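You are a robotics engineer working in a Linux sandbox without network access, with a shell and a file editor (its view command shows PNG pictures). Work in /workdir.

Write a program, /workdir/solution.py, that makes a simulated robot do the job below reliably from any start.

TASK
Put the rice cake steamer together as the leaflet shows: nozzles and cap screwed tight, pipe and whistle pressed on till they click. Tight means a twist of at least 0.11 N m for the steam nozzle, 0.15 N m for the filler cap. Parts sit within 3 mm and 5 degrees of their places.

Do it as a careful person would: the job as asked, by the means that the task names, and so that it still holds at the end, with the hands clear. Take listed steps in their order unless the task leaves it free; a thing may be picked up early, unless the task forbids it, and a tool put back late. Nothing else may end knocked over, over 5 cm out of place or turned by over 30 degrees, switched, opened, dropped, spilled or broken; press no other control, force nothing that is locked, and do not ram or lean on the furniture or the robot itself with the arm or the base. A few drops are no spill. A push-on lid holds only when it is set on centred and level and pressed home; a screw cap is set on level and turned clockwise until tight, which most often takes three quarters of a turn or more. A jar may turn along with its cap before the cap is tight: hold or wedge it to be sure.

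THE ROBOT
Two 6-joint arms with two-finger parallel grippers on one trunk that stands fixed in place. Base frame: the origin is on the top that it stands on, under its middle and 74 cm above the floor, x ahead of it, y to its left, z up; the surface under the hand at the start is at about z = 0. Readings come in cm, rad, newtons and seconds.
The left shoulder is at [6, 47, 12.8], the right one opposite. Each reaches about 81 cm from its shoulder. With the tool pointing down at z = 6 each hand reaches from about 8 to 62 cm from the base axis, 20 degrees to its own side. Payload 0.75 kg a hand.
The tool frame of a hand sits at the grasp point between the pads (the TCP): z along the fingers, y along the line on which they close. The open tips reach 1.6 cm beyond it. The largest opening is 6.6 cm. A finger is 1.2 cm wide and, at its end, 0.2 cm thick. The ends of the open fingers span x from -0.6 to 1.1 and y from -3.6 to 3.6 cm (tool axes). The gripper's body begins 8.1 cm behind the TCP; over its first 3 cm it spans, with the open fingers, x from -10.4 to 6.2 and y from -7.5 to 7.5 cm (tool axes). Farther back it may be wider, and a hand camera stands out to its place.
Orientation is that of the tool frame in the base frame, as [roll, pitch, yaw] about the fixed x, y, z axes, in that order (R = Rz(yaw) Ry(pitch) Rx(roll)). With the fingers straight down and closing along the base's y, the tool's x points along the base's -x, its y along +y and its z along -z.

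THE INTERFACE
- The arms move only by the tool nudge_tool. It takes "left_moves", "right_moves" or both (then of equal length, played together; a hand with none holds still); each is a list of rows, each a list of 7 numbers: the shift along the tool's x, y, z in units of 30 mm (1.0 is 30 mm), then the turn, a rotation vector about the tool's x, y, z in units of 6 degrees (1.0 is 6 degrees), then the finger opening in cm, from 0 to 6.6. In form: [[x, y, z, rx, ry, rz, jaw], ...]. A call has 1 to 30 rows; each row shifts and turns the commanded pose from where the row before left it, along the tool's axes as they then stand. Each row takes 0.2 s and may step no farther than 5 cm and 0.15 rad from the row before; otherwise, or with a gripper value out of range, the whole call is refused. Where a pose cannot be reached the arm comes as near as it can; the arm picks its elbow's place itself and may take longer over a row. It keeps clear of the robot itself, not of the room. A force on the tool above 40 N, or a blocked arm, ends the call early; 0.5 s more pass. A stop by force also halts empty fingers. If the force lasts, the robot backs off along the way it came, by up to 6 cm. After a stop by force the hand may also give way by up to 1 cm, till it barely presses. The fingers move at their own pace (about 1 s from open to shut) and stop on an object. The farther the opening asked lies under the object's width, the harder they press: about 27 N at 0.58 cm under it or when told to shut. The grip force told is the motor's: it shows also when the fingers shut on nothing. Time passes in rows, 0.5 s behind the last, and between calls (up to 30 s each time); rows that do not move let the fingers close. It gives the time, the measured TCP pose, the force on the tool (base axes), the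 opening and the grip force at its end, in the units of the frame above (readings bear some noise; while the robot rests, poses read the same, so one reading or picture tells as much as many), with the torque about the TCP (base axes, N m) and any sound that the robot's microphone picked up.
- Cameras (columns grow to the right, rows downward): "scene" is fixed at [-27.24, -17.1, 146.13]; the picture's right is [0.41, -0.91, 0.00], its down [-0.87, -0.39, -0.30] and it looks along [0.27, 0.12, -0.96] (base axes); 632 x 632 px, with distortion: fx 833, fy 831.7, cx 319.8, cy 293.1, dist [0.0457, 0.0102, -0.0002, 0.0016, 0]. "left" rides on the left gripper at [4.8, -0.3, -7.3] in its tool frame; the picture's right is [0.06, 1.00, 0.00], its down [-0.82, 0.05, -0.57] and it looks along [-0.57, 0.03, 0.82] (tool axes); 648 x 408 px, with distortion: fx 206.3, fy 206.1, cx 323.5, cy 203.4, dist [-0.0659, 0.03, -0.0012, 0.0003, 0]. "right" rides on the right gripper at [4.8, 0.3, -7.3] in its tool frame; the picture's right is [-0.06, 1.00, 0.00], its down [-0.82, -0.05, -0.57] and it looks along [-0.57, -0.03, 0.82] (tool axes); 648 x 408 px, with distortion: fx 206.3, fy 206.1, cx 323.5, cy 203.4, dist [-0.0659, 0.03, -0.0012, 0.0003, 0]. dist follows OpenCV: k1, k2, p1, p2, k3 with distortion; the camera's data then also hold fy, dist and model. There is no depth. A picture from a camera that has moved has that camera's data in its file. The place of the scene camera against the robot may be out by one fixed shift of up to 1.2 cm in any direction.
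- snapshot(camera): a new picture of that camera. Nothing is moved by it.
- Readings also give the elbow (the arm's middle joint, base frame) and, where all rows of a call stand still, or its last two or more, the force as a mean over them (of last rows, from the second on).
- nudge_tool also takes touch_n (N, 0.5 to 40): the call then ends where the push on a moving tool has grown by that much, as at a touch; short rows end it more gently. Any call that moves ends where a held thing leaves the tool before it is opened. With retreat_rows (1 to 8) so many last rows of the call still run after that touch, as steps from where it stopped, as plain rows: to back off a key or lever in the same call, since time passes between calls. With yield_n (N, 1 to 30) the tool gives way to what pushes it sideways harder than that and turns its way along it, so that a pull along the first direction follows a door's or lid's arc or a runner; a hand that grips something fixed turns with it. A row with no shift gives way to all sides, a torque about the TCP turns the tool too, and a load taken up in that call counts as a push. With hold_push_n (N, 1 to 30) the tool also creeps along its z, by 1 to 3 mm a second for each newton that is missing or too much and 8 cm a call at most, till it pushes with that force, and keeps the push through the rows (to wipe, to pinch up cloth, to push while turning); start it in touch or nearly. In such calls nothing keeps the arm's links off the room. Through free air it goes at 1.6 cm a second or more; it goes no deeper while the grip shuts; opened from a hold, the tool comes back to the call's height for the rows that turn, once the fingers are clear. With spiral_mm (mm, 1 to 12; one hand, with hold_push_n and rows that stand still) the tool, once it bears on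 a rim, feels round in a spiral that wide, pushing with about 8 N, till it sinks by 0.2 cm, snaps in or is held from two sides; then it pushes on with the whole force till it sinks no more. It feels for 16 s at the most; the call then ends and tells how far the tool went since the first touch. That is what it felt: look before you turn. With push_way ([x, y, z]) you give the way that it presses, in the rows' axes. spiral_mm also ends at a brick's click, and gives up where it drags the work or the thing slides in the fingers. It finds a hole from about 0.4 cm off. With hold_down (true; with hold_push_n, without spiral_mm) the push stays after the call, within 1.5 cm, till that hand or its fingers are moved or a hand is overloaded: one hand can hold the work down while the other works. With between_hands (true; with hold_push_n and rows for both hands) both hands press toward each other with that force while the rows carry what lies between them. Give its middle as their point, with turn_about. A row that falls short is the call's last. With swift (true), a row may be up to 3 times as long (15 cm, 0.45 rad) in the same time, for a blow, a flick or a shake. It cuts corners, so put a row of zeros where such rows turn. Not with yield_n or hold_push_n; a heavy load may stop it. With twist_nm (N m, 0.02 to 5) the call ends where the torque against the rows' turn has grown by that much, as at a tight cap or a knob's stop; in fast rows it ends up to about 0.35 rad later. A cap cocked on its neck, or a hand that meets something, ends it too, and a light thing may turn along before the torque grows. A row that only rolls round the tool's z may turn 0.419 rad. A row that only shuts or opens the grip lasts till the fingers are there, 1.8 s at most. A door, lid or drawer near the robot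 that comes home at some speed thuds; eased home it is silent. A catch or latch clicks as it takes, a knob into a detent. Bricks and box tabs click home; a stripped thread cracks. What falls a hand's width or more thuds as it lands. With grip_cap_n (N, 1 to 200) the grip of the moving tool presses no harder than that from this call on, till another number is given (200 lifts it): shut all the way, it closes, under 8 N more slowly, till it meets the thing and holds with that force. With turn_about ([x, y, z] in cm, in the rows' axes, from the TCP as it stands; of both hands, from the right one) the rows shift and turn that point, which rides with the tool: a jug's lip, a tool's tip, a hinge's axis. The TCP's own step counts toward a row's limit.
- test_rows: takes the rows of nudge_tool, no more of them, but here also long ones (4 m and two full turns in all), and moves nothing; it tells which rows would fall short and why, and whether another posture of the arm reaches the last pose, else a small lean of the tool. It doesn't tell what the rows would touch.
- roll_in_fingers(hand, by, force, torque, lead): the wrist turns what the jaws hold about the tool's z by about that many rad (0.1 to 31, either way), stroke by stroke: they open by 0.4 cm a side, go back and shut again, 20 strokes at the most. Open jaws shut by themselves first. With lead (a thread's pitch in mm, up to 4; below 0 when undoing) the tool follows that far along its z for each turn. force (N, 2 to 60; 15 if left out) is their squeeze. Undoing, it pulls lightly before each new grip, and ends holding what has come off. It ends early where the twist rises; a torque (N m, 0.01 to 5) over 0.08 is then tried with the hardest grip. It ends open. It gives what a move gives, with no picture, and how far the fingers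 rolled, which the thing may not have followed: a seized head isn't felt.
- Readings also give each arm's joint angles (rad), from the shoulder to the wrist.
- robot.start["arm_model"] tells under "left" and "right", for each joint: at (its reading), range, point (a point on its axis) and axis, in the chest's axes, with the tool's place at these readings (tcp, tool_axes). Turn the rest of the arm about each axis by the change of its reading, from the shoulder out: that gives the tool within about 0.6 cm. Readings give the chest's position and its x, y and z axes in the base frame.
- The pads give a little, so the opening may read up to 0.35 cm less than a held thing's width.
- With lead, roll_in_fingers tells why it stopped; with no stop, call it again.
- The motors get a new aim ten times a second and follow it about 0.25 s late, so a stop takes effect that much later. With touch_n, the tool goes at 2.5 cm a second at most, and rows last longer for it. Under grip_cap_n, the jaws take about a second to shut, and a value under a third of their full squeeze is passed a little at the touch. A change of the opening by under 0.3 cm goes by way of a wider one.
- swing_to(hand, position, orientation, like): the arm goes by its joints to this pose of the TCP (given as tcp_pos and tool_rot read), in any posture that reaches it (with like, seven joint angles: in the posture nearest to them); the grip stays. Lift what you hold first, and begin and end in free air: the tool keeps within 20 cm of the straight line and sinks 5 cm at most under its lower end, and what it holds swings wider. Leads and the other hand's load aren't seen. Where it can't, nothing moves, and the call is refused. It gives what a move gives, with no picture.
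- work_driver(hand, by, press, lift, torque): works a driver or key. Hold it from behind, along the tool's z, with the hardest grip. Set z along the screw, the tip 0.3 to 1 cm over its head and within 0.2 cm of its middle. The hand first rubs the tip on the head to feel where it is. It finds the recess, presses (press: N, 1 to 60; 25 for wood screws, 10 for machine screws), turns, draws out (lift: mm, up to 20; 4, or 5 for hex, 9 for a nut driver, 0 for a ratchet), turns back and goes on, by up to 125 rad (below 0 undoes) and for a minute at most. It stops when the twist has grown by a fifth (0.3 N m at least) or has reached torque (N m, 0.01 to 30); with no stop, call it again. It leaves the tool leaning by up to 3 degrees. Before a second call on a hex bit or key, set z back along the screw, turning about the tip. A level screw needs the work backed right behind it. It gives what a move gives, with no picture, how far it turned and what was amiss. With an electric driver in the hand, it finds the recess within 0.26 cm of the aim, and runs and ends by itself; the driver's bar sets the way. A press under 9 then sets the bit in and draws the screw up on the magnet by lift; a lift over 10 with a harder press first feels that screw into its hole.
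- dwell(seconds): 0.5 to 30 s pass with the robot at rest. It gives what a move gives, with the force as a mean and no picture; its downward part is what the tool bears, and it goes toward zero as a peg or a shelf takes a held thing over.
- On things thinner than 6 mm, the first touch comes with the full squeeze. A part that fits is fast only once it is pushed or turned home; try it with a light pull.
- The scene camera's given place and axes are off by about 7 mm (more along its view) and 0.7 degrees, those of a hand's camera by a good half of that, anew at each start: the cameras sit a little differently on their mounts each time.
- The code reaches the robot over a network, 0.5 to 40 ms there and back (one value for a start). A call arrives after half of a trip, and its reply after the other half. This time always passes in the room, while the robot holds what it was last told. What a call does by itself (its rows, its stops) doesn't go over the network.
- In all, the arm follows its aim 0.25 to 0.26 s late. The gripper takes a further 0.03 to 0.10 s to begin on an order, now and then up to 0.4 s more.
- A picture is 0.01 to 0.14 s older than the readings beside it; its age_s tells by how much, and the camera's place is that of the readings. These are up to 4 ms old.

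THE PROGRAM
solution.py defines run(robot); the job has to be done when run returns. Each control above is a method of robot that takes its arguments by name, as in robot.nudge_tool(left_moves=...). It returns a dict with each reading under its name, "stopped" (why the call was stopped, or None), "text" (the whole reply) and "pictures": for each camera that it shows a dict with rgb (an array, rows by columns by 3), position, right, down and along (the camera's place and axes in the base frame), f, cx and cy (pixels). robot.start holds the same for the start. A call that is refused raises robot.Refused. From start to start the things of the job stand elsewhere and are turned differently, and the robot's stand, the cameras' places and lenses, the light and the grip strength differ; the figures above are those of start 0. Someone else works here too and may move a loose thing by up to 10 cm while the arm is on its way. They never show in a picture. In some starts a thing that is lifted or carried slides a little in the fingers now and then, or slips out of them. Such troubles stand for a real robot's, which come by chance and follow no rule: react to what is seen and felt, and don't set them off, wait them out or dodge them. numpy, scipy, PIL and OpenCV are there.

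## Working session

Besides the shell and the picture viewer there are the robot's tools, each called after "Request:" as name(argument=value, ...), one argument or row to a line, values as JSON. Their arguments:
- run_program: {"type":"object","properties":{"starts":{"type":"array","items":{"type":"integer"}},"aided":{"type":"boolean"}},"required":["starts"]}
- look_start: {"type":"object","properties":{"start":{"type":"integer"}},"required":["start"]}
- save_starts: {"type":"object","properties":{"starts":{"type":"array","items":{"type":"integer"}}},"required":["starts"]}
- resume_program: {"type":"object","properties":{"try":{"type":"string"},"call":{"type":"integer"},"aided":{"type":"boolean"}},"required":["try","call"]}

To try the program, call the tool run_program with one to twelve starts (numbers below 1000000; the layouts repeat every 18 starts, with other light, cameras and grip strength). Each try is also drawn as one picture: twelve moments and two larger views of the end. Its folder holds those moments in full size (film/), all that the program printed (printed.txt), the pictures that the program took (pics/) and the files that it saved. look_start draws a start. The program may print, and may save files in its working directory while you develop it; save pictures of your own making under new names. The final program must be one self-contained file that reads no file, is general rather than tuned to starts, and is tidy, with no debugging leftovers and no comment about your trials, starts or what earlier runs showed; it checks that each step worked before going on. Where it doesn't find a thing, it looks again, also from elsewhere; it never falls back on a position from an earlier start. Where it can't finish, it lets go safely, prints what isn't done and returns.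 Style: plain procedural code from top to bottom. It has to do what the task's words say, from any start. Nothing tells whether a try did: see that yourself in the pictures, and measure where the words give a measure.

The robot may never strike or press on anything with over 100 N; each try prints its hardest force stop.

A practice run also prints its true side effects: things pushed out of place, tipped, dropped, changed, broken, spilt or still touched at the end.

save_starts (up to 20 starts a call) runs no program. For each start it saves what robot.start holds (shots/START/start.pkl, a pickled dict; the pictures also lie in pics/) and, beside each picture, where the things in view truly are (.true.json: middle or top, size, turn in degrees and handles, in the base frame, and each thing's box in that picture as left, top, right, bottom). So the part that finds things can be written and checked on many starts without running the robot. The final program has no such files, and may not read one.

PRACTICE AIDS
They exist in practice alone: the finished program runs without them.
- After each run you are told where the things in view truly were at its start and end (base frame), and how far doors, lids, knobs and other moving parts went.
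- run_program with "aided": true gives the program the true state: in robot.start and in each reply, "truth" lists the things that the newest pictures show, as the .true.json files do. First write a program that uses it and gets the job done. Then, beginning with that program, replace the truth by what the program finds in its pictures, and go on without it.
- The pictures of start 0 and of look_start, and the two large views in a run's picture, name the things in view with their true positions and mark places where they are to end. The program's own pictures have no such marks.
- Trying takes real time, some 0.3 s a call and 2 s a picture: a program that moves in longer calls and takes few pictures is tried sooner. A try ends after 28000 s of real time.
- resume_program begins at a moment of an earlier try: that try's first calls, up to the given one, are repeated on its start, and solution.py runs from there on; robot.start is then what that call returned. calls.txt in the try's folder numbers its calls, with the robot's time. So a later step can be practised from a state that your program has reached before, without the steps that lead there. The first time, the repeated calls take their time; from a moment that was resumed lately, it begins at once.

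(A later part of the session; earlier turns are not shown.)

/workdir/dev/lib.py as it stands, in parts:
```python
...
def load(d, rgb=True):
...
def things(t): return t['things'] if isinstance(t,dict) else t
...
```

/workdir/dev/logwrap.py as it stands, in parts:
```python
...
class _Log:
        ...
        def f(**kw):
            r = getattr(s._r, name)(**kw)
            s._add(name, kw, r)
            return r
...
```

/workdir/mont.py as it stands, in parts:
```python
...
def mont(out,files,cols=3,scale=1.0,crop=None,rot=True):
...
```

View /workdir/v/m.png

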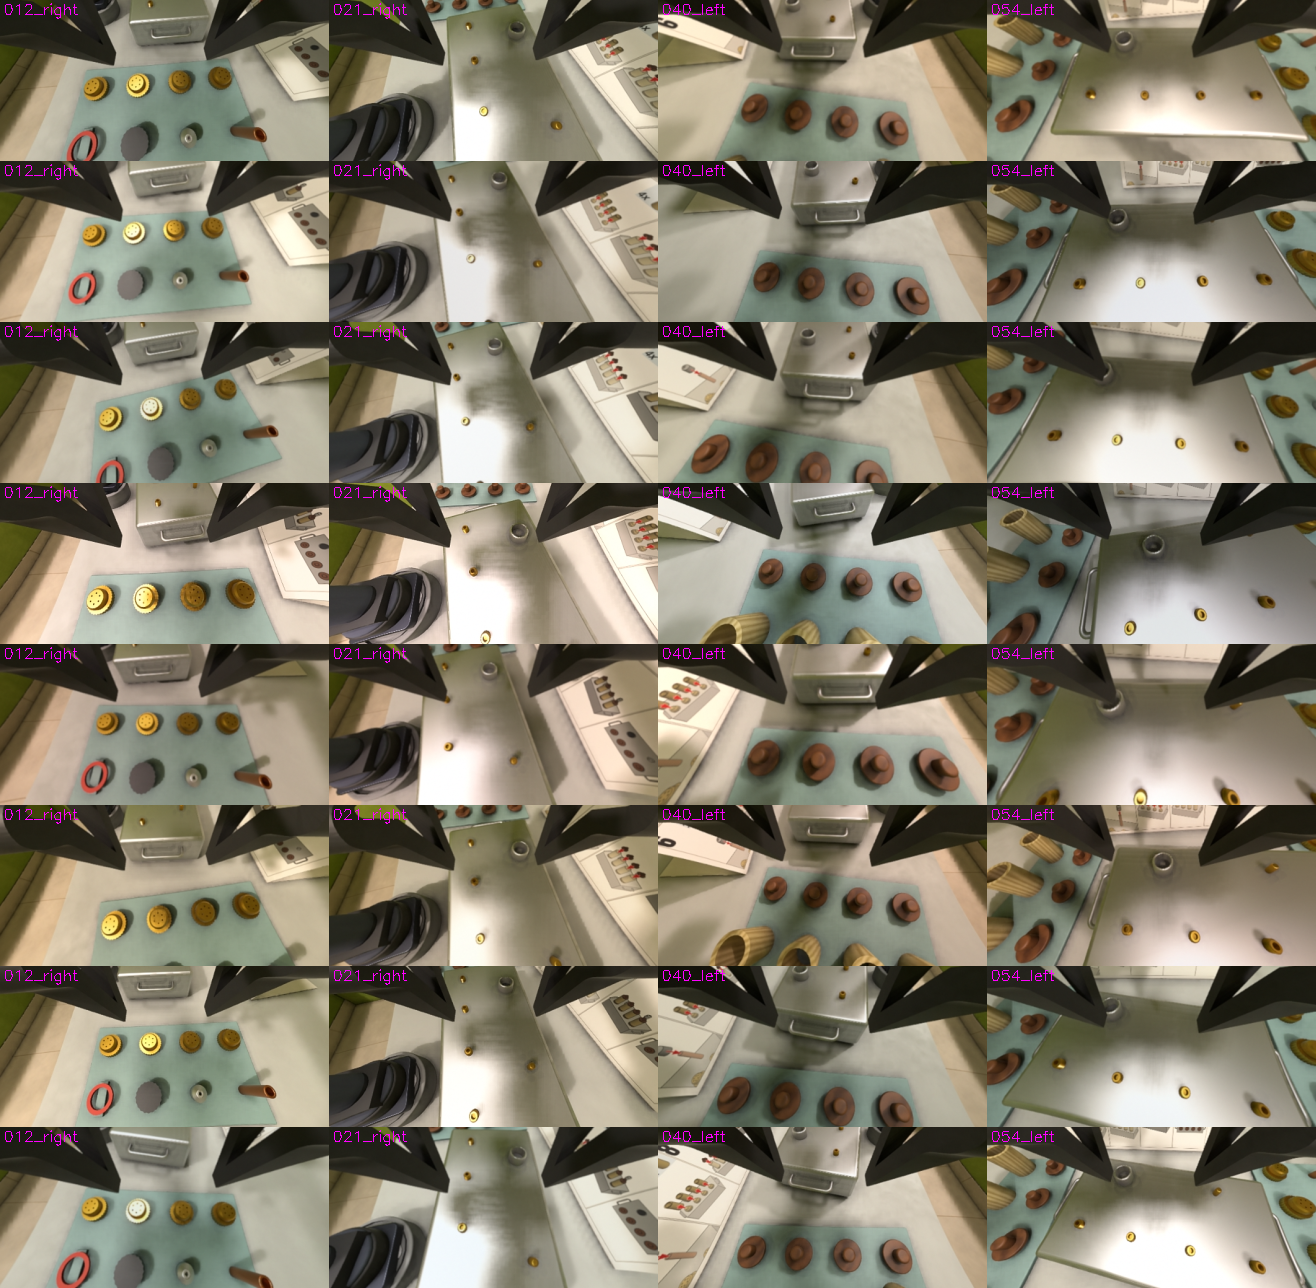

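```bash
cd /workdir; mkdir -p src; cat > src/a_base.py <<'E'
"""Assembles the rice cake steamer in the order of its leaflet. Lengths are in cm."""
import cv2
import numpy as np
from scipy.optimize import least_squares
from scipy.spatial.transform import Rotation

# Every part is a solid of revolution. wall: (radius, height) from the foot up; rims: the corners of
# the wall that show as a crease; tint: middle and spread of log(R/G) and log(G/B) in white light.
BRASS, STEEL = (0.25, 1.0, 0.2, 0.6), (0.0, 0.03, 0.13, 0.2)
SHAPES = {
    "ring": dict(wall=[(1.9, 0), (1.9, 0.5)], bore=1.34, rims=[1], tint=(0.95, 0.2, 0.4, 0.25)),
    "cap": dict(wall=[(1.87, 0), (1.87, 2.0)], bore=0, rims=[1], tint=STEEL),
    "nozzle": dict(wall=[(1.96, 0), (1.96, 1.15), (1.45, 1.151), (1.45, 2.2), (1.22, 2.6)], bore=0, rims=[1, 4],
                   tint=BRASS),
    "pipe": dict(wall=[(0.65, 0), (0.65, 6.5)], bore=0.42, rims=[1], tint=(0.55, 0.6, 0.25, 0.35)),
    "whistle": dict(wall=[(1.08, 0), (1.08, 2.15), (0.5, 2.7)], bore=0, rims=[1], tint=STEEL),
    "mould": dict(wall=[(2.04, 0), (2.04, 7.0)], bore=1.5, rims=[1], tint=(0.2, 0.55, 0.15, 0.3)),
    "lid": dict(wall=[(1.4, 0), (1.4, 0.799), (2.09, 0.8), (2.09, 1.08), (0.86, 1.6), (0.86, 2.9), (0.68, 3.1)],
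                bore=0, rims=[3], tint=(0.48, 0.33, 0.22, 0.22)),
    "neck": dict(wall=[(1.31, 0), (1.31, 1.38), (1.05, 1.74)], bore=1.04, rims=[], tint=STEEL),
    "stud": dict(wall=[(0.49, 0), (0.49, 0.78), (0.39, 0.95)], bore=0, rims=[], tint=BRASS),
    "spigot": dict(wall=[(0.38, 0), (0.38, 1.1), (0.3, 1.3)], bore=0, rims=[], tint=BRASS),
}
MAT, DECK = 0.8, 8.42  # heights of the mats and of the boiler's top
STUDS = [(-3.41, y) for y in (9.9, 3.3, -3.3, -9.9)]  # in the boiler's frame: x away from the robot
NECK, SPIGOT = (4.0, 6.6), (4.0, -6.6)
JOINTS = [0, 1, 3, 4, 5, 6]

inv, norm = np.linalg.inv, np.linalg.norm
arms = {}
world = {}


# ---------------------------------------------------------------- geometry

def turn(vector):
    return cv2.Rodrigues(np.asarray(vector, float))[0]


def turn_of(R):
    return Rotation.from_matrix(R).as_rotvec()


def frame(position, R=np.eye(3)):
    T = np.eye(4)
    T[:3, :3], T[:3, 3] = R, position
    return T


def apply(T, points):
    return np.asarray(points) @ T[:3, :3].T + T[:3, 3]


def squared(columns):
    """The rotation matrix nearest to three rounded axes."""
    u, _, vt = np.linalg.svd(np.array(columns).T)
    return u @ vt


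def pointing(yaw, lean=0):
    """Fingers down, the camera looking towards yaw, and the tips swung that way by lean (degrees)."""
    return turn([0, 0, np.radians(yaw)]) @ turn([0, -np.radians(lean), 0]) @ np.diag([-1.0, 1.0, -1.0])


def height(kind):
    return SHAPES[kind]["wall"][-1][1]


def radius(kind):
    return max(r for r, _ in SHAPES[kind]["wall"])


# ---------------------------------------------------------------- kinematics

def forward(arm, q):
    """Tool pose of the nominal arm, with each joint's axis and a point on it."""
    T, axes, points = np.eye(4), [], []
    for axis, point, angle in zip(arm["axes"], arm["points"], q - arm["at"]):
        axes.append(T[:3, :3] @ axis)
        points.append(apply(T, point))
        R = turn(axis * angle)
        T = T @ frame(point - R @ point, R)
    return T @ arm["tool"], np.array(axes), np.array(points)


def inverse(arm, goal, q):
    for _ in range(40):
        T, axes, points = forward(arm, q)
        error = np.r_[goal[:3, 3] - T[:3, 3], 20 * turn_of(goal[:3, :3] @ T[:3, :3].T)]
        if abs(error).max() < 1e-4:
            break
        J = np.c_[np.cross(axes, T[:3, 3] - points), 20 * axes].T
        q = q + np.clip(np.linalg.solve(J.T @ J + 0.01 * np.eye(6), J.T @ error), -0.3, 0.3)
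    return q


def true_tool(arm, q):
    """arm['errors'] holds six joint offsets, the shift of the base, and the camera's shift and turn."""
    return frame(arm["errors"][6:9]) @ forward(arm, q + arm["errors"][:6])[0]


def true_mount(arm):
    return arm["mount"] @ frame(arm["errors"][9:12], turn(arm["errors"][12:]))


def joints_for(arm, pose, near):
    offsets = arm["errors"][:6]
    return inverse(arm, frame(-arm["errors"][6:9]) @ pose, near + offsets) - offsets


def note(reply):
    """Takes the readings of a reply over."""
    for hand, arm in arms.items():
        R = Rotation.from_euler("xyz", reply[hand + "_tool_rot"]).as_matrix()
        arm["read"] = frame(reply[hand + "_tcp_pos"], R)
        arm["q"] = inverse(arm, arm["read"], np.array(reply[hand + "_joint angles"])[JOINTS])
        arm["width"] = reply[hand + "_grip_width"]
    return reply


def camera_pose(picture):
    return frame(picture["position"], squared([picture["right"], picture["down"], picture["along"]]))


def set_up(robot):
    world.update(robot=robot, boiler=None, parts=[],
                 fittings=[dict(kind="stud", at=np.r_[place, DECK]) for place in STUDS]
                 + [dict(kind="neck", at=np.r_[NECK, DECK]), dict(kind="spigot", at=np.r_[SPIGOT, DECK])])
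    chest = np.array(robot.start["chest position"]) * [0, 0, 1]
    for hand, side in (("right", -1), ("left", 1)):
        model = robot.start["arm_model"][hand]
        axes = np.array(model["axis"])[JOINTS]
        arms[hand] = dict(hand=hand, side=side, axes=axes / norm(axes, axis=1)[:, None],
                          points=np.array(model["point"])[JOINTS] + chest, at=np.array(model["at"])[JOINTS],
                          range=np.array(model["range"])[JOINTS],
                          tool=frame(model["tcp"] + chest, squared(model["tool_axes"])),
                          errors=np.zeros(15), white=np.ones(3), bias=np.zeros(6), jaw=6.6, held=None)
    note(robot.start)
    for hand, arm in arms.items():
        arm["aim"] = arm["read"]
        arm["mount"] = inv(arm["read"]) @ camera_pose(robot.start["pictures"][hand])
E
cat > src/b_vision.py <<'E'


# ---------------------------------------------------------------- seeing

def pixels(view, points):
    X = apply(view["to_camera"], points)
    depth = np.maximum(X[..., 2], 0.5)
    x, y = np.clip(X[..., 0] / depth, -3, 3), np.clip(X[..., 1] / depth, -3, 3)
    k1, k2, p1, p2, k3 = view["dist"]
    r2 = x * x + y * y
    gain = 1 + r2 * (k1 + r2 * (k2 + r2 * k3))
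    return np.stack([view["f"] * (x * gain + 2 * p1 * x * y + p2 * (r2 + 2 * x * x)) + view["cx"],
                     view["fy"] * (y * gain + p1 * (r2 + 2 * y * y) + 2 * p2 * x * y) + view["cy"]], -1)


def sample(image, uv, how=cv2.INTER_LINEAR):
    count = uv.size // 2
    grid = np.resize(uv.astype(np.float32), (count // 256 + 1, 256, 2))
    values = cv2.remap(image, grid, None, how).reshape(-1, *image.shape[2:])
    return values[:count].reshape(*uv.shape[:-1], *image.shape[2:])


def circle(r, z, count):
    angle = np.linspace(0, 2 * np.pi, count, endpoint=False)
    return np.c_[r * np.cos(angle), r * np.sin(angle), np.full(count, z)]


def finger(side, width):
    """Corners of one finger in the tool frame."""
    layers = [(1.55, -0.15, 0.9, 0.15), (-3, -0.9, 1.9, 1.85), (-6, -1.5, 2.4, 3.4)]
    return np.array([[x, side * (width / 2 + out), z] for z, back, front, thick in layers
                     for x in (back, front) for out in (0, thick)])


def blot(view, points, mask):
    hull = cv2.convexHull(pixels(view, points).astype(np.int32))
    cv2.fillConvexPoly(mask, hull, 0)
    cv2.polylines(mask, [hull], True, 0, 7)


def develop(arm, view):
    """Gives a picture its calibrated pose, colour layers and the mask of what the fingers leave free."""
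    view["tool"] = true_tool(arm, view["q"])
    view["eye"] = view["tool"] @ true_mount(arm)
    view["to_camera"] = inv(view["eye"])
    R, G, B = cv2.split(view["rgb"] / arm["white"].astype(np.float32))
    view["layers"] = np.dstack([(R + G + B) / 5, (R - G) * 1.2, (R + G) / 2 - B])
    view["tint"] = np.dstack([np.log((R + 6) / (G + 6)), np.log((G + 6) / (B + 6)), view["rgb"].max(2) > 250])
    view["free"] = np.zeros(R.shape, np.uint8)
    view["free"][3:-3, 3:-3] = 1
    for side in (-1, 1):
        blot(view, apply(view["tool"], finger(side, view["width"])), view["free"])
    return view


def look(arm):
    view = dict(world["robot"].snapshot(camera=arm["hand"])["pictures"][arm["hand"]])
    view.update(q=inverse(arm, camera_pose(view) @ inv(arm["mount"]), arm["q"]), width=arm["width"])
    return develop(arm, view)


def outline(kind, eye):
    """Points and tangents of the edges of a part that show from eye, all in the part's frame."""
    shape = SHAPES[kind]
    wall, bore, top = np.array(shape["wall"]), shape["bore"], height(kind)
    rims = [(r, z, k in shape["rims"]) for k, (r, z) in enumerate(wall)] + [(bore, top, True)] * (bore > 0)
    points, tangents, creases = [], [], []
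    for r, z, crease in rims:
        points.append(circle(r, z, int(14 + 24 * r)))
        tangents.append(np.cross([0, 0, 1 / r], points[-1]))
        creases += [crease] * len(points[-1])
    for (r0, z0), (r1, z1) in zip(wall, wall[1:]):
        cosine = (r0 + (r1 - r0) / (z1 - z0) * (eye[2] - z0)) / (norm(eye[:2]) + 1e-6)
        if z1 - z0 > 0.25 and abs(cosine) < 1:
            count = int(1 + 4 * (z1 - z0))
            for angle in np.arctan2(eye[1], eye[0]) + np.arccos(cosine) * np.array([1, -1]):
                A, B = (np.array([r * np.cos(angle), r * np.sin(angle), z]) for r, z in ((r0, z0), (r1, z1)))
                points.append(A + (np.arange(count)[:, None] + 0.5) / count * (B - A))
                tangents.append(np.tile((B - A) / norm(B - A), (count, 1)))
                creases += [False] * count
    points, tangents = np.vstack(points), np.vstack(tangents)
    sight = (points - eye) / norm(points - eye, axis=1)[:, None]
    steps = np.geomspace(0.06, 7, 22)
    X = points[:, None] + np.r_[-steps, steps][:, None] * sight[:, None]
    r, z = np.hypot(X[..., 0], X[..., 1]), X[..., 2]
    solid = (z > 0.005) & (z < top - 0.005) & (r < np.interp(z, wall[:, 1], wall[:, 0]) - 0.005) & (r > bore * 1.01)
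    shows = ~solid[:, :22].any(1) & (~solid[:, 22:].any(1) | creases)
    return points[shows], tangents[shows]


def contour(view, kind, pose):
    """The outline of a part at pose: its points in the part's frame, their pixels and normals."""
    points, tangents = outline(kind, apply(inv(pose), view["eye"][:3, 3]))
    uv = pixels(view, apply(pose, points))
    along = pixels(view, apply(pose, points + 0.02 * tangents)) - uv
    return points, uv, along[:, ::-1] * [1, -1] / (norm(along, axis=1)[:, None] + 1e-9)


def tinted(view, kind, pose, shifts):
    """The share of a part's body that has its colour, for each shift of the pose."""
    shape = SHAPES[kind]
    wall = np.array(shape["wall"])
    body = np.vstack([circle(0.6 * np.interp(z, wall[:, 1], wall[:, 0]) + 0.4 * shape["bore"], z, 8)
                      for z in np.array([0.2, 0.55, 0.9]) * height(kind)])
    uv = pixels(view, apply(pose, body) + shifts[:, None])
    tint, free = sample(view["tint"], uv), sample(view["free"], uv)
    off = (((tint[..., :2] - shape["tint"][:2]) / shape["tint"][2:]) ** 2).sum(-1)
    return (np.maximum(1 / (1 + off ** 2), 0.4 * tint[..., 2]) * free).sum(1) / np.maximum(free.sum(1), 10)


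def nearest_edges(view, uv, normals, reach):
    """Distance along each normal to the likeliest edge, and that edge's strength."""
    steps = np.arange(-reach - 1, reach + 1.01, 0.25)
    line = uv[:, None] + steps[:, None] * normals[:, None]
    along = normals[:, None, ::-1] * [1, -1]
    profile = sum(sample(view["layers"], line + k * along, cv2.INTER_CUBIC) for k in (-0.8, 0, 0.8)) / 3
    slope, steps = norm(profile[:, 6:] - profile[:, :-6], axis=2), steps[4:-4]
    before, here, after = slope[:, :-2], slope[:, 1:-1], slope[:, 2:]
    merit = ((here >= after) & (here > before)) * np.sqrt(here) * np.exp(-0.5 * (steps / reach) ** 2)
    best = np.arange(len(uv)), merit.argmax(1)
    shift = 0.125 * (before - after) / np.minimum(before - 2 * here + after, -1e-6)
    return steps[best[1]] + np.clip(shift[best], -0.2, 0.2), here[best] * (merit[best] > 0)


def fit(view, kind, pose, slack, reaches=(2.5, 1.5, 1.25)):
    """Moves a part's pose onto the edges in the picture. slack: how far it may shift and turn along and
    about its own axes. Returns the pose, the share of its free outline that met an edge, and the free share."""
    middle = frame([0, 0, height(kind) / 2])
    first, change = pose @ middle, np.zeros(6)
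    for reach in reaches:
        points, uv, normals = contour(view, kind, pose)
        free = sample(view["free"], uv, cv2.INTER_NEAREST) > 0
        if free.sum() < 12:
            return pose, 0, 0
        points, uv, normals = points[free], uv[free], normals[free]
        gaps, strength = nearest_edges(view, uv, normals, reach)
        nudged = [pose @ middle @ frame(d[:3], turn(d[3:])) @ inv(middle) for d in 1e-3 * np.eye(6)]
        J = np.array([((pixels(view, apply(T, points)) - uv) * normals).sum(1) for T in nudged]).T * 1e3 * slack
        step = np.zeros(6)
        for _ in range(4):
            miss = gaps - J @ step
            weight = strength / (strength + 15) / (1 + (2 * miss / reach) ** 2)
            step = np.linalg.solve((J.T * weight) @ J + np.eye(6), (J.T * weight) @ gaps - change)
        change += step
        pose = first @ frame((change * slack)[:3], turn((change * slack)[3:])) @ inv(middle)
    return pose, np.mean(strength / (strength + 6) / (1 + (miss / 0.8) ** 2)), free.mean()


def best_shift(view, kind, pose, shifts):
    """Of the given shifts, the one that lays a part's colour and outline best on the picture."""
    colour = tinted(view, kind, pose, shifts)
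    if colour.max() < 0.3:
        return None
    shifts, colour = shifts[colour >= 0.3], colour[colour >= 0.3]
    points, _, normals = contour(view, kind, pose)
    thin = 1 + len(points) // 60
    uv, normals = pixels(view, apply(pose, points[::thin]) + shifts[:, None]), 1.3 * normals[::thin]
    across, along = (norm(sample(view["layers"], uv + d) - sample(view["layers"], uv - d), axis=2)
                     for d in (normals, normals[:, ::-1] * [1, -1]))
    free = sample(view["free"], uv, cv2.INTER_NEAREST)
    edge = (free * (across - along) / (across + along + 15)).sum(1) / np.maximum(free.sum(1), 0.7 * len(normals))
    return shifts[np.argmax(edge * np.sqrt(colour))] if edge.max() > 0.15 else None


def grid(span, step):
    ticks = np.arange(-np.floor(span / step), span / step + 1e-6) * step
    return np.array([[x, y, 0] for x in ticks for y in ticks])


def locate(view, kind, near, span=1.5):
    """Foot and quality of an upright part within span of a place, or None."""
    shift = best_shift(view, kind, frame(near), grid(span, norm(near - view["eye"][:3, 3]) / view["f"] * 1.6))
    if shift is None:
        return None
    pose, quality, free = fit(view, kind, frame(near + shift), np.array([1, 1, 0, 0, 0, 0]))
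    colour = tinted(view, kind, pose, np.zeros((1, 3)))[0]
    return (pose[:3, 3], quality, free, colour) if quality > 0.3 and free > 0.6 and colour > 0.3 else None


def detect(view, kind, z, span=24):
    """Feet of all upright parts of a kind that stand at height z in the picture, the clearest first."""
    tiles = grid(span, 3) + np.r_[view["eye"][:2, 3], z]
    tiles = tiles[norm(tiles - view["eye"][:3, 3], axis=1) < 36]
    tiles = tiles[sample(view["free"], pixels(view, tiles + [0, 0, height(kind) / 2]), cv2.INTER_NEAREST) > 0]
    tiles = tiles[tinted(view, kind, np.eye(4), (tiles[:, None] + grid(1.5, 0.5)).reshape(-1, 3))
                  .reshape(len(tiles), -1).max(1) > 0.25] if len(tiles) else tiles
    found = []
    for hit in sorted(filter(None, (locate(view, kind, tile, 1.6) for tile in tiles)), key=lambda hit: -hit[1]):
        if all(norm(hit[0] - other[0]) > 1.6 * radius(kind) for other in found):
            found.append(hit)
    return found
E
cat > dev/off.py <<'E'
from dev.lib import *
import glob as _g
def program():
    G={}
    exec(compile(''.join(open(f).read() for f in sorted(_g.glob('/workdir/src/*.py'))),'prog','exec'),G)
    return G
def views_of(G,d):
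    log,sh=load(d)
    class R: start=log[0]['r']
    G['arms'].clear();G['set_up'](R);V={'left':[],'right':[]}
    for s in sh[3:]:
        if s['cam']=='scene': continue
        a=G['arms'][s['cam']];G['note'](s['r']);v=dict(s['pic'])
        v.update(q=G['inverse'](a,G['camera_pose'](v)@np.linalg.inv(a['mount']),a['q']),width=a['width'],note=s['note'],i=s['i'],truth=s['truth']);V[s['cam']].append(v)
    return log,V
def draw(G,v,items,im=None,k=2):
    if im is None: im=cv2.resize(v['rgb'][:,:,::-1],None,fx=k,fy=k,interpolation=cv2.INTER_CUBIC)
    for kind,T,col in items:
        if np.ndim(T)==1: T=G['frame'](T)
        for p in G['contour'](v,kind,T)[1]: cv2.circle(im,tuple(np.clip((p+.5)*k,-999,9999).astype(int).tolist()),1 if k>3 else 0,col,-1)
    return im
E
cat > t20.py <<'E'
from dev.off import *
import time
G=program();ims=[]
for s in (3,11):
    log,V=views_of(G,f'007_start{s}')
    for h in('right','left'):
        a=G['arms'][h];px=np.vstack([v['rgb'][:160:4,::4].reshape(-1,3) for v in V[h]]).astype(float)
        br=px.min(1);px=px[(br>np.percentile(br,60))&(px.max(1)<245)];w=np.median(px/px[:,1:2],0);a['white']=w;print(s,h,w)
        for k in(0,1,4,5,7):
            v=G['develop'](a,V[h][k]);it=[];t=time.time()
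            for kind,z in ([('stud',8.42),('neck',8.42)] if k>4 else [('nozzle',.8),('cap',.8),('ring',1.6),('whistle',.8),('pipe',.8)] if h=='right' else [('mould',.8),('lid',.8)]):
                F=G['detect'](v,kind,z);it+=[(kind,f[0],(255,0,255)) for f in F]
                print('  ',kind,' '.join('%.2f/%.2f'%(f[1],f[3]) for f in F),end='')
            print(' t=%.1f'%(time.time()-t))
            im=draw(G,v,it);im[cv2.resize(v['free'],None,fx=2,fy=2)==0]//=2;ims.append(im[:560][::-1,::-1])
mont('v/m.png',ims[:2]+ims[3:4]+ims[5:9]+ims[12:14]+ims[15:16],2,.62)
E
python3 t20.py
```

```text
3 right [1.05 1.   0.9 ]
   nozzle 0.60/0.92 0.42/0.30   cap 0.47/0.47 0.36/0.63 0.33/1.00   ring    whistle 0.70/0.97 0.53/0.75 0.40/0.37   pipe  t=0.5
   nozzle 0.62/0.89 0.57/0.67   cap 0.63/0.98 0.31/1.00   ring    whistle 0.63/0.96 0.36/0.98 0.36/0.86 0.34/1.00 0.32/0.86 0.32/0.41   pipe 0.56/0.33 t=0.7
   nozzle 0.57/0.88 0.53/0.79 0.51/0.90 0.49/0.85   cap 0.34/1.00 0.31/0.97   ring    whistle 0.60/0.87 0.32/1.00   pipe 0.68/0.38 t=0.6
   stud 0.74/0.83 0.72/0.73 0.71/0.73 0.52/0.32 0.41/0.78 0.35/0.38 0.35/0.30 0.34/0.39   neck 0.62/0.99 0.40/0.81 0.36/0.94 0.35/0.91 0.34/0.60 0.34/0.82 0.34/0.95 0.33/0.71 0.32/0.99 t=0.5
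   stud 0.82/0.87 0.51/0.31 0.38/0.77 0.36/0.89 0.35/0.37   neck 0.43/0.79 0.37/1.00 0.35/0.87 0.31/0.79 t=0.5
3 left [1.03 1.   0.92]
   mould 0.66/0.81 0.58/0.53   lid 0.83/0.62 0.70/0.45 t=0.1
   mould 0.59/0.70 0.54/0.65 0.37/0.79   lid 0.81/0.76 0.74/0.78 0.65/0.37 t=0.2
   mould 0.47/0.74   lid 0.71/0.64 0.68/0.49 t=0.1
   stud 0.76/0.84 0.76/0.95 0.54/0.84 0.44/0.89 0.41/0.97 0.40/0.88   neck 0.61/0.96 0.46/0.82 0.41/1.00 0.41/0.31 0.33/0.99 0.32/0.87 t=0.5
   stud 0.85/0.79 0.52/0.96 0.46/0.94 0.43/0.91 0.42/0.66 0.42/0.88 0.35/0.94   neck 0.52/0.96 0.43/0.77 0.42/0.89 0.41/0.72 0.39/0.39 0.35/0.96 t=0.5
11 right [1.08 1.   0.86]
   nozzle 0.72/0.92 0.55/0.85 0.41/0.46   cap 0.49/0.36 0.44/1.00 0.41/0.70 0.41/1.00 0.35/1.00 0.32/0.52   ring    whistle 0.59/0.90 0.37/1.00 0.34/1.00 0.32/0.35 0.32/0.32 0.30/0.97   pipe  t=0.5
   nozzle 0.64/0.53 0.57/0.86 0.52/0.44   cap 0.40/0.99 0.37/0.52 0.36/0.40 0.35/1.00   ring    whistle 0.63/0.71 0.35/0.84 0.32/1.00 0.32/1.00 0.32/0.47 0.31/1.00 0.30/0.32   pipe 0.56/0.38 0.45/0.34 0.35/0.30 t=0.8
   nozzle 0.56/0.47 0.42/0.68 0.37/0.82   cap 0.32/1.00 0.32/0.96   ring    whistle 0.40/0.97 0.38/0.63 0.32/1.00 0.30/0.81   pipe 0.32/0.38 t=0.6
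   stud 0.69/0.87 0.64/0.82 0.62/0.63 0.52/0.34 0.47/0.31 0.46/0.31 0.46/0.32 0.46/0.36 0.45/0.42 0.43/0.31 0.36/0.33 0.31/0.66   neck 0.49/0.92 0.41/0.97 0.39/0.61 0.38/0.98 0.36/0.53 0.35/0.90 0.35/0.88 0.35/0.32 0.33/0.77 0.33/0.36 t=0.5
   stud 0.55/0.79 0.53/0.37 0.51/0.39 0.51/0.32 0.50/0.41 0.43/0.70 0.41/0.42   neck 0.47/0.94 0.46/0.83 0.42/0.67 0.33/0.82 0.32/0.98 0.32/0.61 0.32/1.00 t=0.5
11 left [1.11 1.   0.89]
   mould 0.80/0.55 0.56/0.68   lid 0.63/0.71 0.53/0.56 t=0.1
   mould 0.68/0.69 0.52/0.70 0.40/0.69   lid 0.69/0.74 0.55/0.62 0.41/0.50 t=0.2
   mould 0.43/0.62 0.33/0.55   lid 0.49/0.61 0.38/0.52 t=0.2
   stud 0.88/0.94 0.85/0.89 0.82/0.71 0.59/0.88 0.56/0.38 0.49/0.35 0.45/0.40 0.41/0.40 0.40/0.40 0.38/0.30 0.35/0.39 0.32/0.40   neck 0.66/0.86 0.43/0.73 0.43/0.96 0.41/0.98 0.38/0.89 0.37/0.77 0.32/0.99 t=0.5
   stud 0.86/0.81 0.47/0.71   neck 0.53/0.78 0.52/0.94 0.42/0.83 0.38/0.85 0.38/0.90 0.36/1.00 0.36/0.88 0.36/1.00 t=0.5
```

View /workdir/v/m.png

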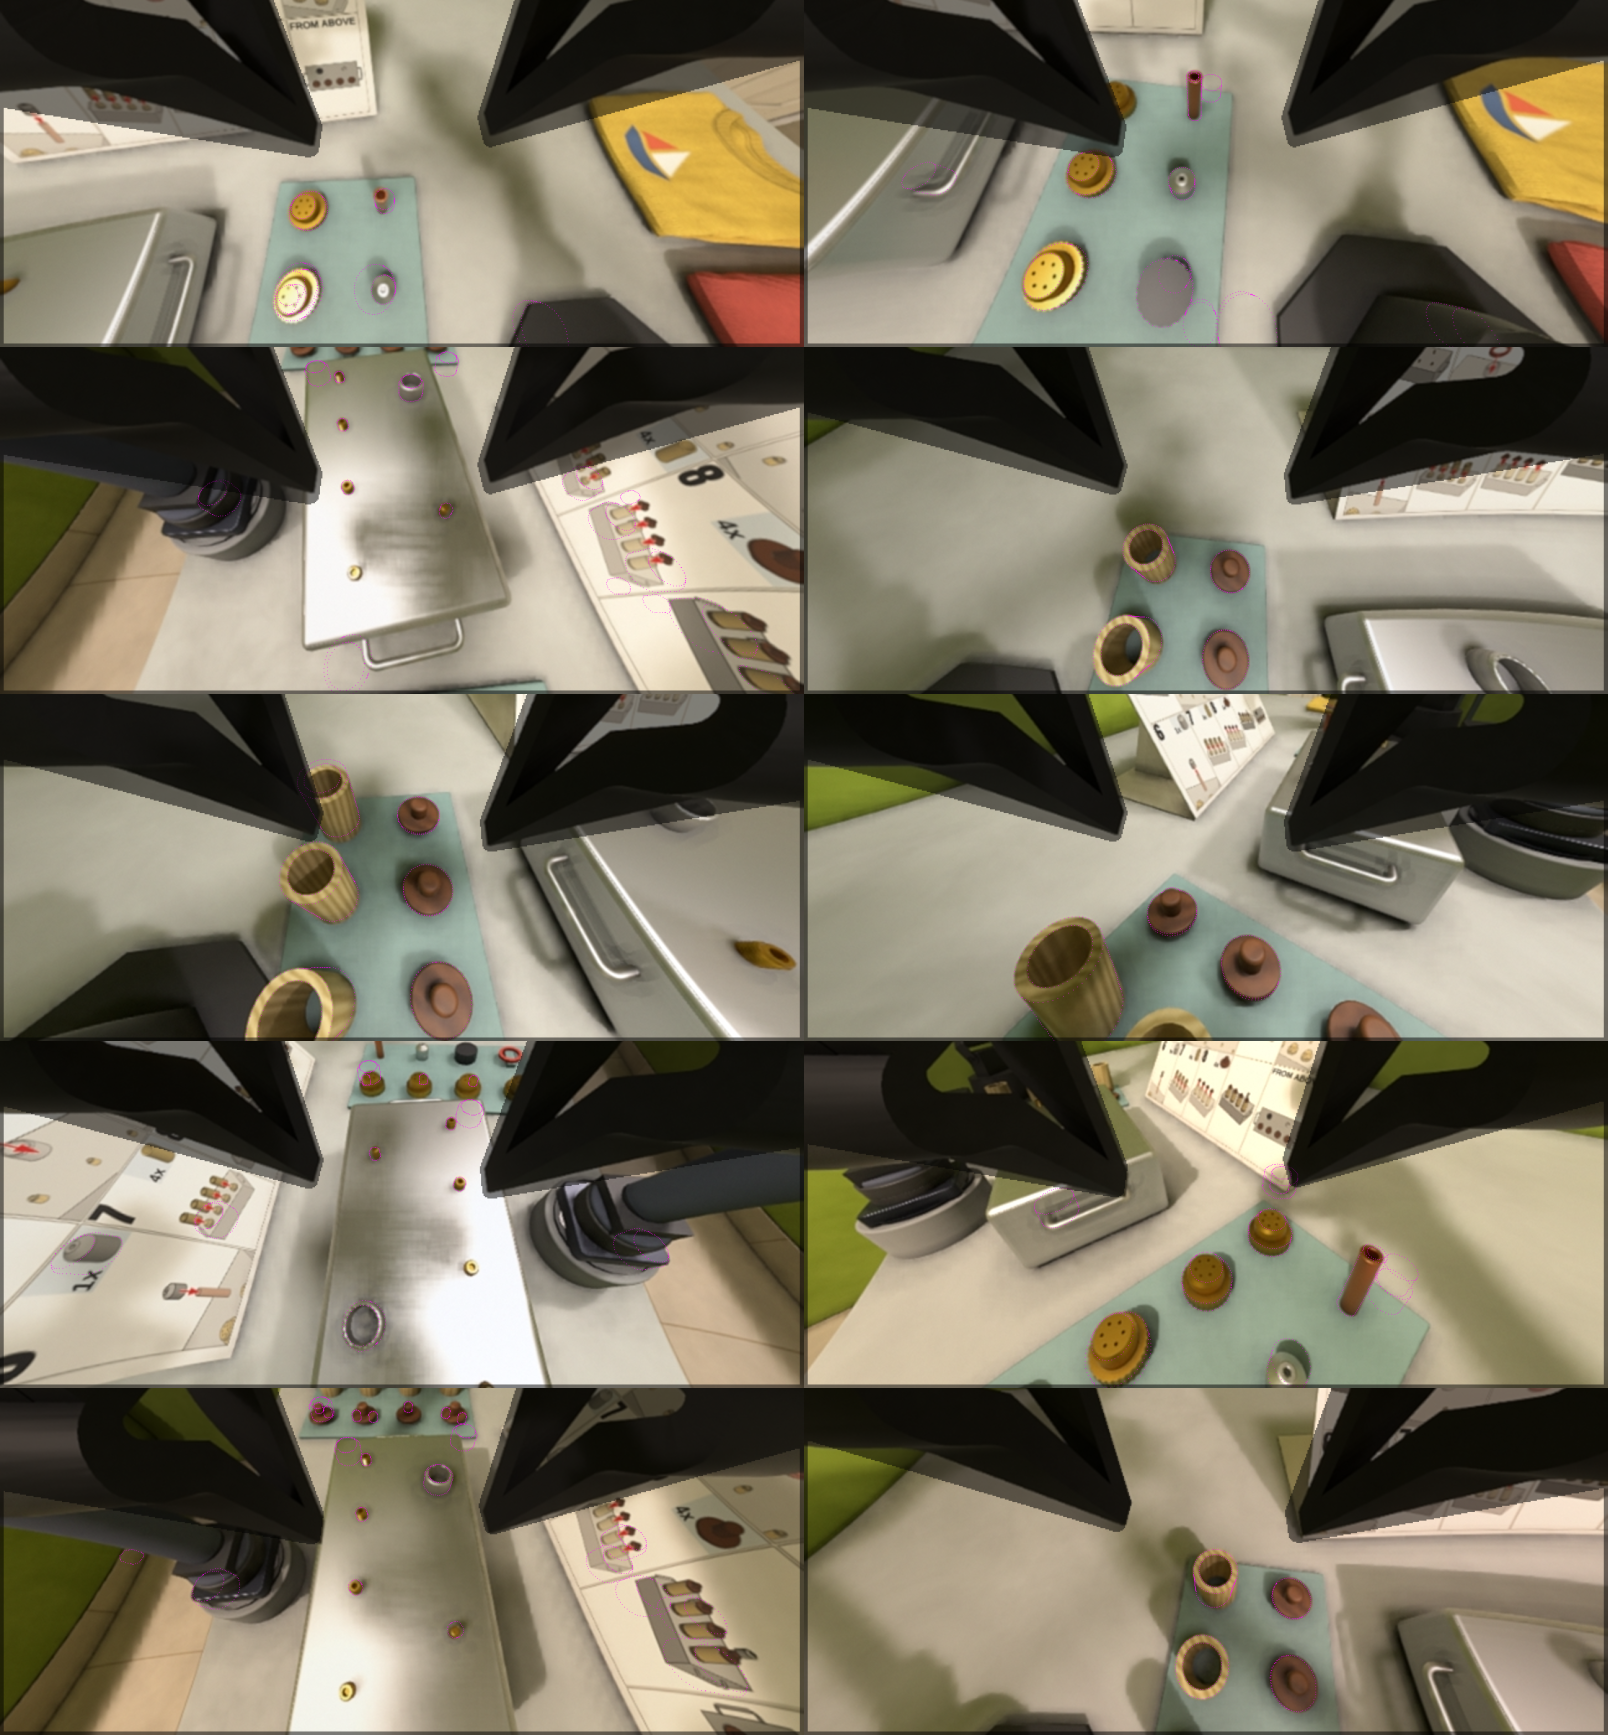

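```bash
cd /workdir; cat > src/c_calib.py <<'E'


# ---------------------------------------------------------------- finding the boiler, calibrating

def planar(x, y, angle):
    return frame([x, y, 0], turn([0, 0, angle]))


def match_boiler(view, stretch):
    """Finds the pattern of the boiler's fittings anywhere in a picture whose scale may be out by stretch.
    Returns the boiler's pose and the pairs of fitting and seen foot, or None."""
    fittings = world["fittings"]
    seen = {}
    for fitting in fittings:
        key = fitting["kind"], round(fitting["at"][2], 1)
        seen[key] = seen.get(key) or detect(view, *key)[:9]
    pairs = [(k, *hit[:2]) for k, f in enumerate(fittings) for hit in seen[f["kind"], round(f["at"][2], 1)]]
    index, quality = np.array([p[0] for p in pairs]), np.array([p[2] for p in pairs])
    model = np.array([complex(*fittings[k]["at"][:2]) for k in index])
    found = np.array([complex(*p[1][:2]) for p in pairs])
    best = (0, None)
    for i, j in zip(*np.nonzero(index[:, None] < index)):
        factor = (found[j] - found[i]) / (model[j] - model[i])
        if abs(abs(factor) - 1) < stretch and abs(np.angle(factor)) < 0.9:
            origin = found[i] - factor * model[i]
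            merit = quality * np.maximum(1 - (abs(origin + factor * model - found) / (0.3 + 4 * stretch)) ** 2, 0)
            chosen = [np.argmax(merit * (index == k)) for k in set(index[merit > 0])]
            if len(chosen) >= 3 and np.ptp(model[chosen].real) > 1 and merit[chosen].sum() > max(best[0], 1.5):
                best = merit[chosen].sum(), (planar(origin.real, origin.imag, np.angle(factor)),
                                             [(fittings[index[n]], pairs[n][1]) for n in chosen])
    return best[1]


def sighting(view, thing, foot):
    return view, thing, pixels(view, foot + [0, 0, height(thing["kind"]) / 2])


def adjust(arm, sightings, parts):
    """Fits the arm's errors, the boiler's pose and the places of the parts to all sightings at once.
    Returns what is left over, in pixels."""
    spread = np.r_[np.radians([1, 3, 3, 3, 3, 3]), 0.7, 0.4, 0.12, 0.4, 0.4, 0.4, np.radians([0.5, 0.5, 0.5])]
    views = list({id(view): view for view, _, _ in sightings}.values())

    def misses(x):
        arm["errors"], world["boiler"] = x[:15] * spread, planar(*x[15:18])
        for part, place in zip(parts, x[18:].reshape(-1, 2)):
            part["foot"] = np.r_[place, part["foot"][2]]
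        for view in views:
            view["to_camera"] = inv(true_tool(arm, view["q"]) @ true_mount(arm))
        return np.ravel([sighting(view, thing, foot_of(thing))[2] - uv for view, thing, uv in sightings])

    B = world["boiler"]
    x = np.concatenate([arm["errors"] / spread, B[:2, 3], [np.arctan2(B[1, 0], B[0, 0])]]
                       + [part["foot"][:2] for part in parts])
    for scale in (5, 1.5, 0.6):
        weight = 1 / np.sqrt(1 + (misses(x) / scale) ** 2) if scale < 5 else 1
        x = least_squares(lambda x: np.r_[misses(x) * weight, 0.3 * x[:15]], x, loss="soft_l1", ftol=1e-3).x
    left = norm(misses(x).reshape(-1, 2), axis=1)
    for view in views:
        develop(arm, view)
    return left


def foot_of(thing):
    return apply(world["boiler"], thing["at"]) if "at" in thing else thing["foot"]


def gather(views, stock):
    """The parts that several pictures agree on; stock names each kind and how many there are."""
    clusters = []
    for kind in stock:
        for view in views:
            for foot, quality, *_ in detect(view, kind, MAT + 0.8 * (kind == "ring")):
                same = [c for c in clusters if c["kind"] == kind and norm(c["foot"] - foot) < 1.0]
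                if same:
                    same[0]["merit"] += quality ** 3
                else:
                    clusters.append(dict(kind=kind, foot=foot, merit=quality ** 3))
    parts = []
    for cluster in sorted(clusters, key=lambda c: -c["merit"]):
        if (cluster["merit"] > 0.2 and sum(p["kind"] == cluster["kind"] for p in parts) < stock[cluster["kind"]]
                and all(norm((p["foot"] - cluster["foot"])[:2]) > 2 for p in parts)):
            parts.append(cluster)
    return parts


def sight_all(views, things):
    return [sighting(view, thing, hit[0]) for view in views for thing in things
            if norm(foot_of(thing) - view["eye"][:3, 3]) < 36
            for hit in [locate(view, thing["kind"], foot_of(thing), 0.6)] if hit and hit[1] > 0.42 and hit[2] > 0.85]


def solve_survey(arm, mat_views, boiler_views, stock):
    """Calibrates an arm from its survey pictures. Returns the loose parts, or None if they disagree."""
    views = mat_views + boiler_views
    colours = np.vstack([view["rgb"][:160:4, ::4].reshape(-1, 3) for view in views]).astype(float)
    colours = colours[(colours.min(1) > np.percentile(colours.min(1), 60)) & (colours.max(1) < 245)]
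    arm["white"] = np.median(colours / colours[:, 1:2], axis=0)
    matches = [(view, match_boiler(develop(arm, view), 0.15)) for view in boiler_views]
    matches = [(view, *match) for view, match in matches if match]
    if len(matches) < 3:
        return None
    middle = np.median([pose[:2, 3] for _, pose, _ in matches], axis=0)
    matches = sorted((m for m in matches if norm(m[1][:2, 3] - middle) < 5), key=lambda m: -len(m[2]))
    if len(matches) < 3:
        return None
    world["boiler"] = matches[0][1]
    adjust(arm, [sighting(view, *pair) for view, _, pairs in matches for pair in pairs], [])
    parts = gather([develop(arm, view) for view in mat_views], stock)
    for _ in range(2):
        sightings = sight_all([develop(arm, view) for view in views], world["fittings"] + parts)
        left = adjust(arm, sightings, parts)
    arm["left"] = left
    return parts if np.sum(left < 1) > 25 else None
E
cat > t21.py <<'E'
from dev.off import *
import time
G=program();out={}
STOCK=dict(right=dict(nozzle=4,ring=1,cap=1,whistle=1,pipe=1),left=dict(mould=4,lid=4))
for s in map(int,sys.argv[1:]):
    log,V=views_of(G,f'007_start{s}');T=things(log[0]['r']['truth'])
    for h in('right','left'):
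        a=G['arms'][h];t=time.time()
        P=G['solve_survey'](a,V[h][:5],V[h][5:],STOCK[h])
        if P is None: print(s,h,'FAIL');continue
        B=G['world']['boiler'];Bt=G['planar'](*T[0]['centre'][:2],np.radians(T[0]['yaw']+90));M=Bt@np.linalg.inv(B)
        d=[min(np.linalg.norm(G['apply'](M,p['foot'])[:2]-x['centre'][:2]) for x in T) for p in P]
        e=a['errors'];print(s,h[0],'n',len(a['left']),np.percentile(a['left'],[50,90]),np.degrees(e[:6]).round(1),e[6:12].round(1),np.degrees(e[12:]).round(1),' '.join('%s%.1f/%.1f'%(p['kind'][0],p['merit'],x) for p,x in zip(P,d)),'%.0fs'%(time.time()-t),flush=True)
        out[s,h]=(dict(a),B,P)
pickle.dump(out,open('v/cal_%s.pkl'%sys.argv[1],'wb'))
E
export OMP_NUM_THREADS=1; python3 t21.py 2 3 4 6 & python3 t21.py 8 11 13 15; wait
```

```text
2 r n 63 [0.21 0.53] [ 0.   0.3 -0.1  1.7  0.1 -0.1] [-0.   0.   0.2 -0.3  0.1  0.6] [ 0.2 -0.1 -0. ] n1.9/0.1 n1.7/0.1 n1.5/0.1 w1.3/7.3 n1.0/0.0 r1.0/0.1 c0.7/0.1 p0.4/0.1 10s
8 r n 65 [0.24 0.52] [-0.   0.2  0.3  1.4  1.7 -2.4] [ 0.   0.   0.2 -0.5 -0.3 -0.4] [ 0.1 -0.2 -0.1] n1.2/0.0 n1.2/0.1 w1.1/7.3 n1.0/0.1 r1.0/0.1 n0.8/0.1 c0.6/0.1 p0.4/0.1 11s
8 l n 38 [0.23 0.42] [-0.   0.   0.  -0.4 -2.2 -1.2] [-0.  -0.  -0.1  0.6  0.2  0.6] [ 0.4 -0.1 -0.1] l1.3/0.1 l1.3/0.1 l1.0/0.1 m0.6/0.0 l0.4/0.0 m0.3/0.1 m0.3/0.1 7s
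2 l n 56 [0.28 0.58] [ 0.   0.4 -0.4  0.5 -0.4 -2.4] [ 0.  -0.  -0.1 -0.1 -0.3 -0.3] [0.4 0.2 0.2] l1.6/0.1 l1.5/0.1 l1.5/0.1 m0.9/0.2 m0.8/0.2 l0.7/0.1 m0.4/0.2 m0.4/0.2 8s
11 r n 50 [0.23 0.42] [ 0.  -0.3 -0.5  2.7  0.9  0.6] [ 0.   0.  -0.2  0.1  0.3 -0.4] [0.2 0.1 0.1] n1.8/0.3 n1.4/0.3 n1.2/0.3 n0.7/0.3 w0.6/7.0 r0.5/0.3 p0.4/0.5 10s
3 r n 59 [0.22 0.43] [ 0.  -0.1  0.  -0.3  2.7  0.3] [-0.   0.   0.   0.  -0.2  0. ] [-0.2 -0.   0. ] n1.7/0.0 n1.5/0.1 w1.4/7.4 n1.3/0.1 n1.2/0.0 r0.8/0.0 c0.6/0.0 p0.5/0.0 10s
11 l n 53 [0.27 0.52] [-0.  -0.   0.2 -3.8  1.8 -1.7] [-0.   0.  -0.   0.3 -0.1  0.1] [-0.1 -0.1 -0. ] m1.7/0.3 m1.6/0.4 l1.5/0.2 l1.5/0.2 l1.3/0.3 m1.0/0.3 l0.6/0.4 m0.4/0.3 8s
3 l n 47 [0.17 0.4 ] [ 0.   0.1  0.2 -2.7 -0.9  2.6] [ 0.   0.  -0.1 -0.   0.1 -0.1] [ 0.3  0.  -0.1] l2.3/0.0 l1.8/0.1 l1.6/0.0 m1.3/0.1 m1.0/0.1 l0.5/0.0 m0.5/1577.9 m0.5/0.1 8s
4 r n 55 [0.27 0.5 ] [-0.  -0.3 -0.2  2.7  0.8  0.2] [ 0.  -0.  -0.  -0.2  0.1 -0.6] [0.1 0.2 0.2] n1.2/0.1 n1.2/0.1 w1.2/7.3 n1.0/0.1 n0.9/0.1 c0.7/0.1 p0.5/0.2 r0.5/0.2 10s
13 r n 67 [0.15 0.39] [-0.  -0.2  0.3  1.5  0.5  1.8] [-0.   0.   0.   0.1 -0.4 -0.7] [0.1 0.2 0.2] n2.0/0.1 n2.0/0.1 n1.5/0.2 w1.5/7.2 n1.4/0.1 r1.1/0.2 c0.9/0.2 p0.6/0.1 11s
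4 l n 40 [0.2  0.42] [-0.  -0.  -0.2  2.6 -2.8  3.3] [ 0.   0.  -0.  -0.2 -0.   0.3] [-0.4 -0.2 -0.2] l1.5/0.0 l1.4/0.1 l1.1/0.1 m0.5/0.1 m0.4/0.0 m0.4/0.1 l0.4/0.1 7s
13 l n 43 [0.37 0.79] [ 0.   0.7  0.4  0.7 -1.7  2.3] [ 0.  -0.   0.3 -0.   0.1  0.8] [ 0.  -0.1 -0.1] l1.3/0.1 l1.3/0.1 l0.7/0.1 l0.4/0.1 m0.3/0.2 m0.2/0.3 7s
15 r n 54 [0.19 0.31] [ 0.   0.3 -0.1 -1.5 -0.7 -1.6] [ 0.  -0.  -0.   0.2  0.   0.9] [ 0.  -0.3 -0.3] n1.7/0.1 n1.3/0.0 n1.2/0.1 n1.1/0.1 w1.1/7.2 r1.0/0.1 c0.6/0.1 p0.3/0.1 9s
6 r n 54 [0.19 0.53] [ 0.  -0.2  0.7  4.6 -0.6 -3.8] [ 0.  -0.   0.2  0.   0.1  0.2] [ 0.   0.1 -0.1] n1.9/0.2 n1.8/0.2 n1.7/0.2 n1.0/0.2 w0.9/7.1 r0.5/0.3 p0.4/0.3 c0.3/0.3 11s
15 l n 50 [0.19 0.43] [ 0.  -0.   0.1 -0.7 -0.2 -1.1] [-0.   0.  -0.1  0.1 -0.2 -0.3] [-0.2  0.   0. ] l1.9/0.0 l1.7/0.0 l1.7/0.1 m0.9/0.0 m0.8/0.0 l0.6/0.1 m0.5/0.1 m0.5/0.1 8s
6 l n 49 [0.19 0.33] [-0.  -0.1  0.3 -2.2 -0.1 -5.3] [-0.  -0.  -0.   0.3 -0.2  0.7] [-0.5 -0.2 -0.1] l1.5/0.2 l1.3/0.2 l1.3/0.2 m1.2/0.3 m1.1/0.3 l0.6/0.3 m0.5/0.3 m0.4/0.3 8s
```

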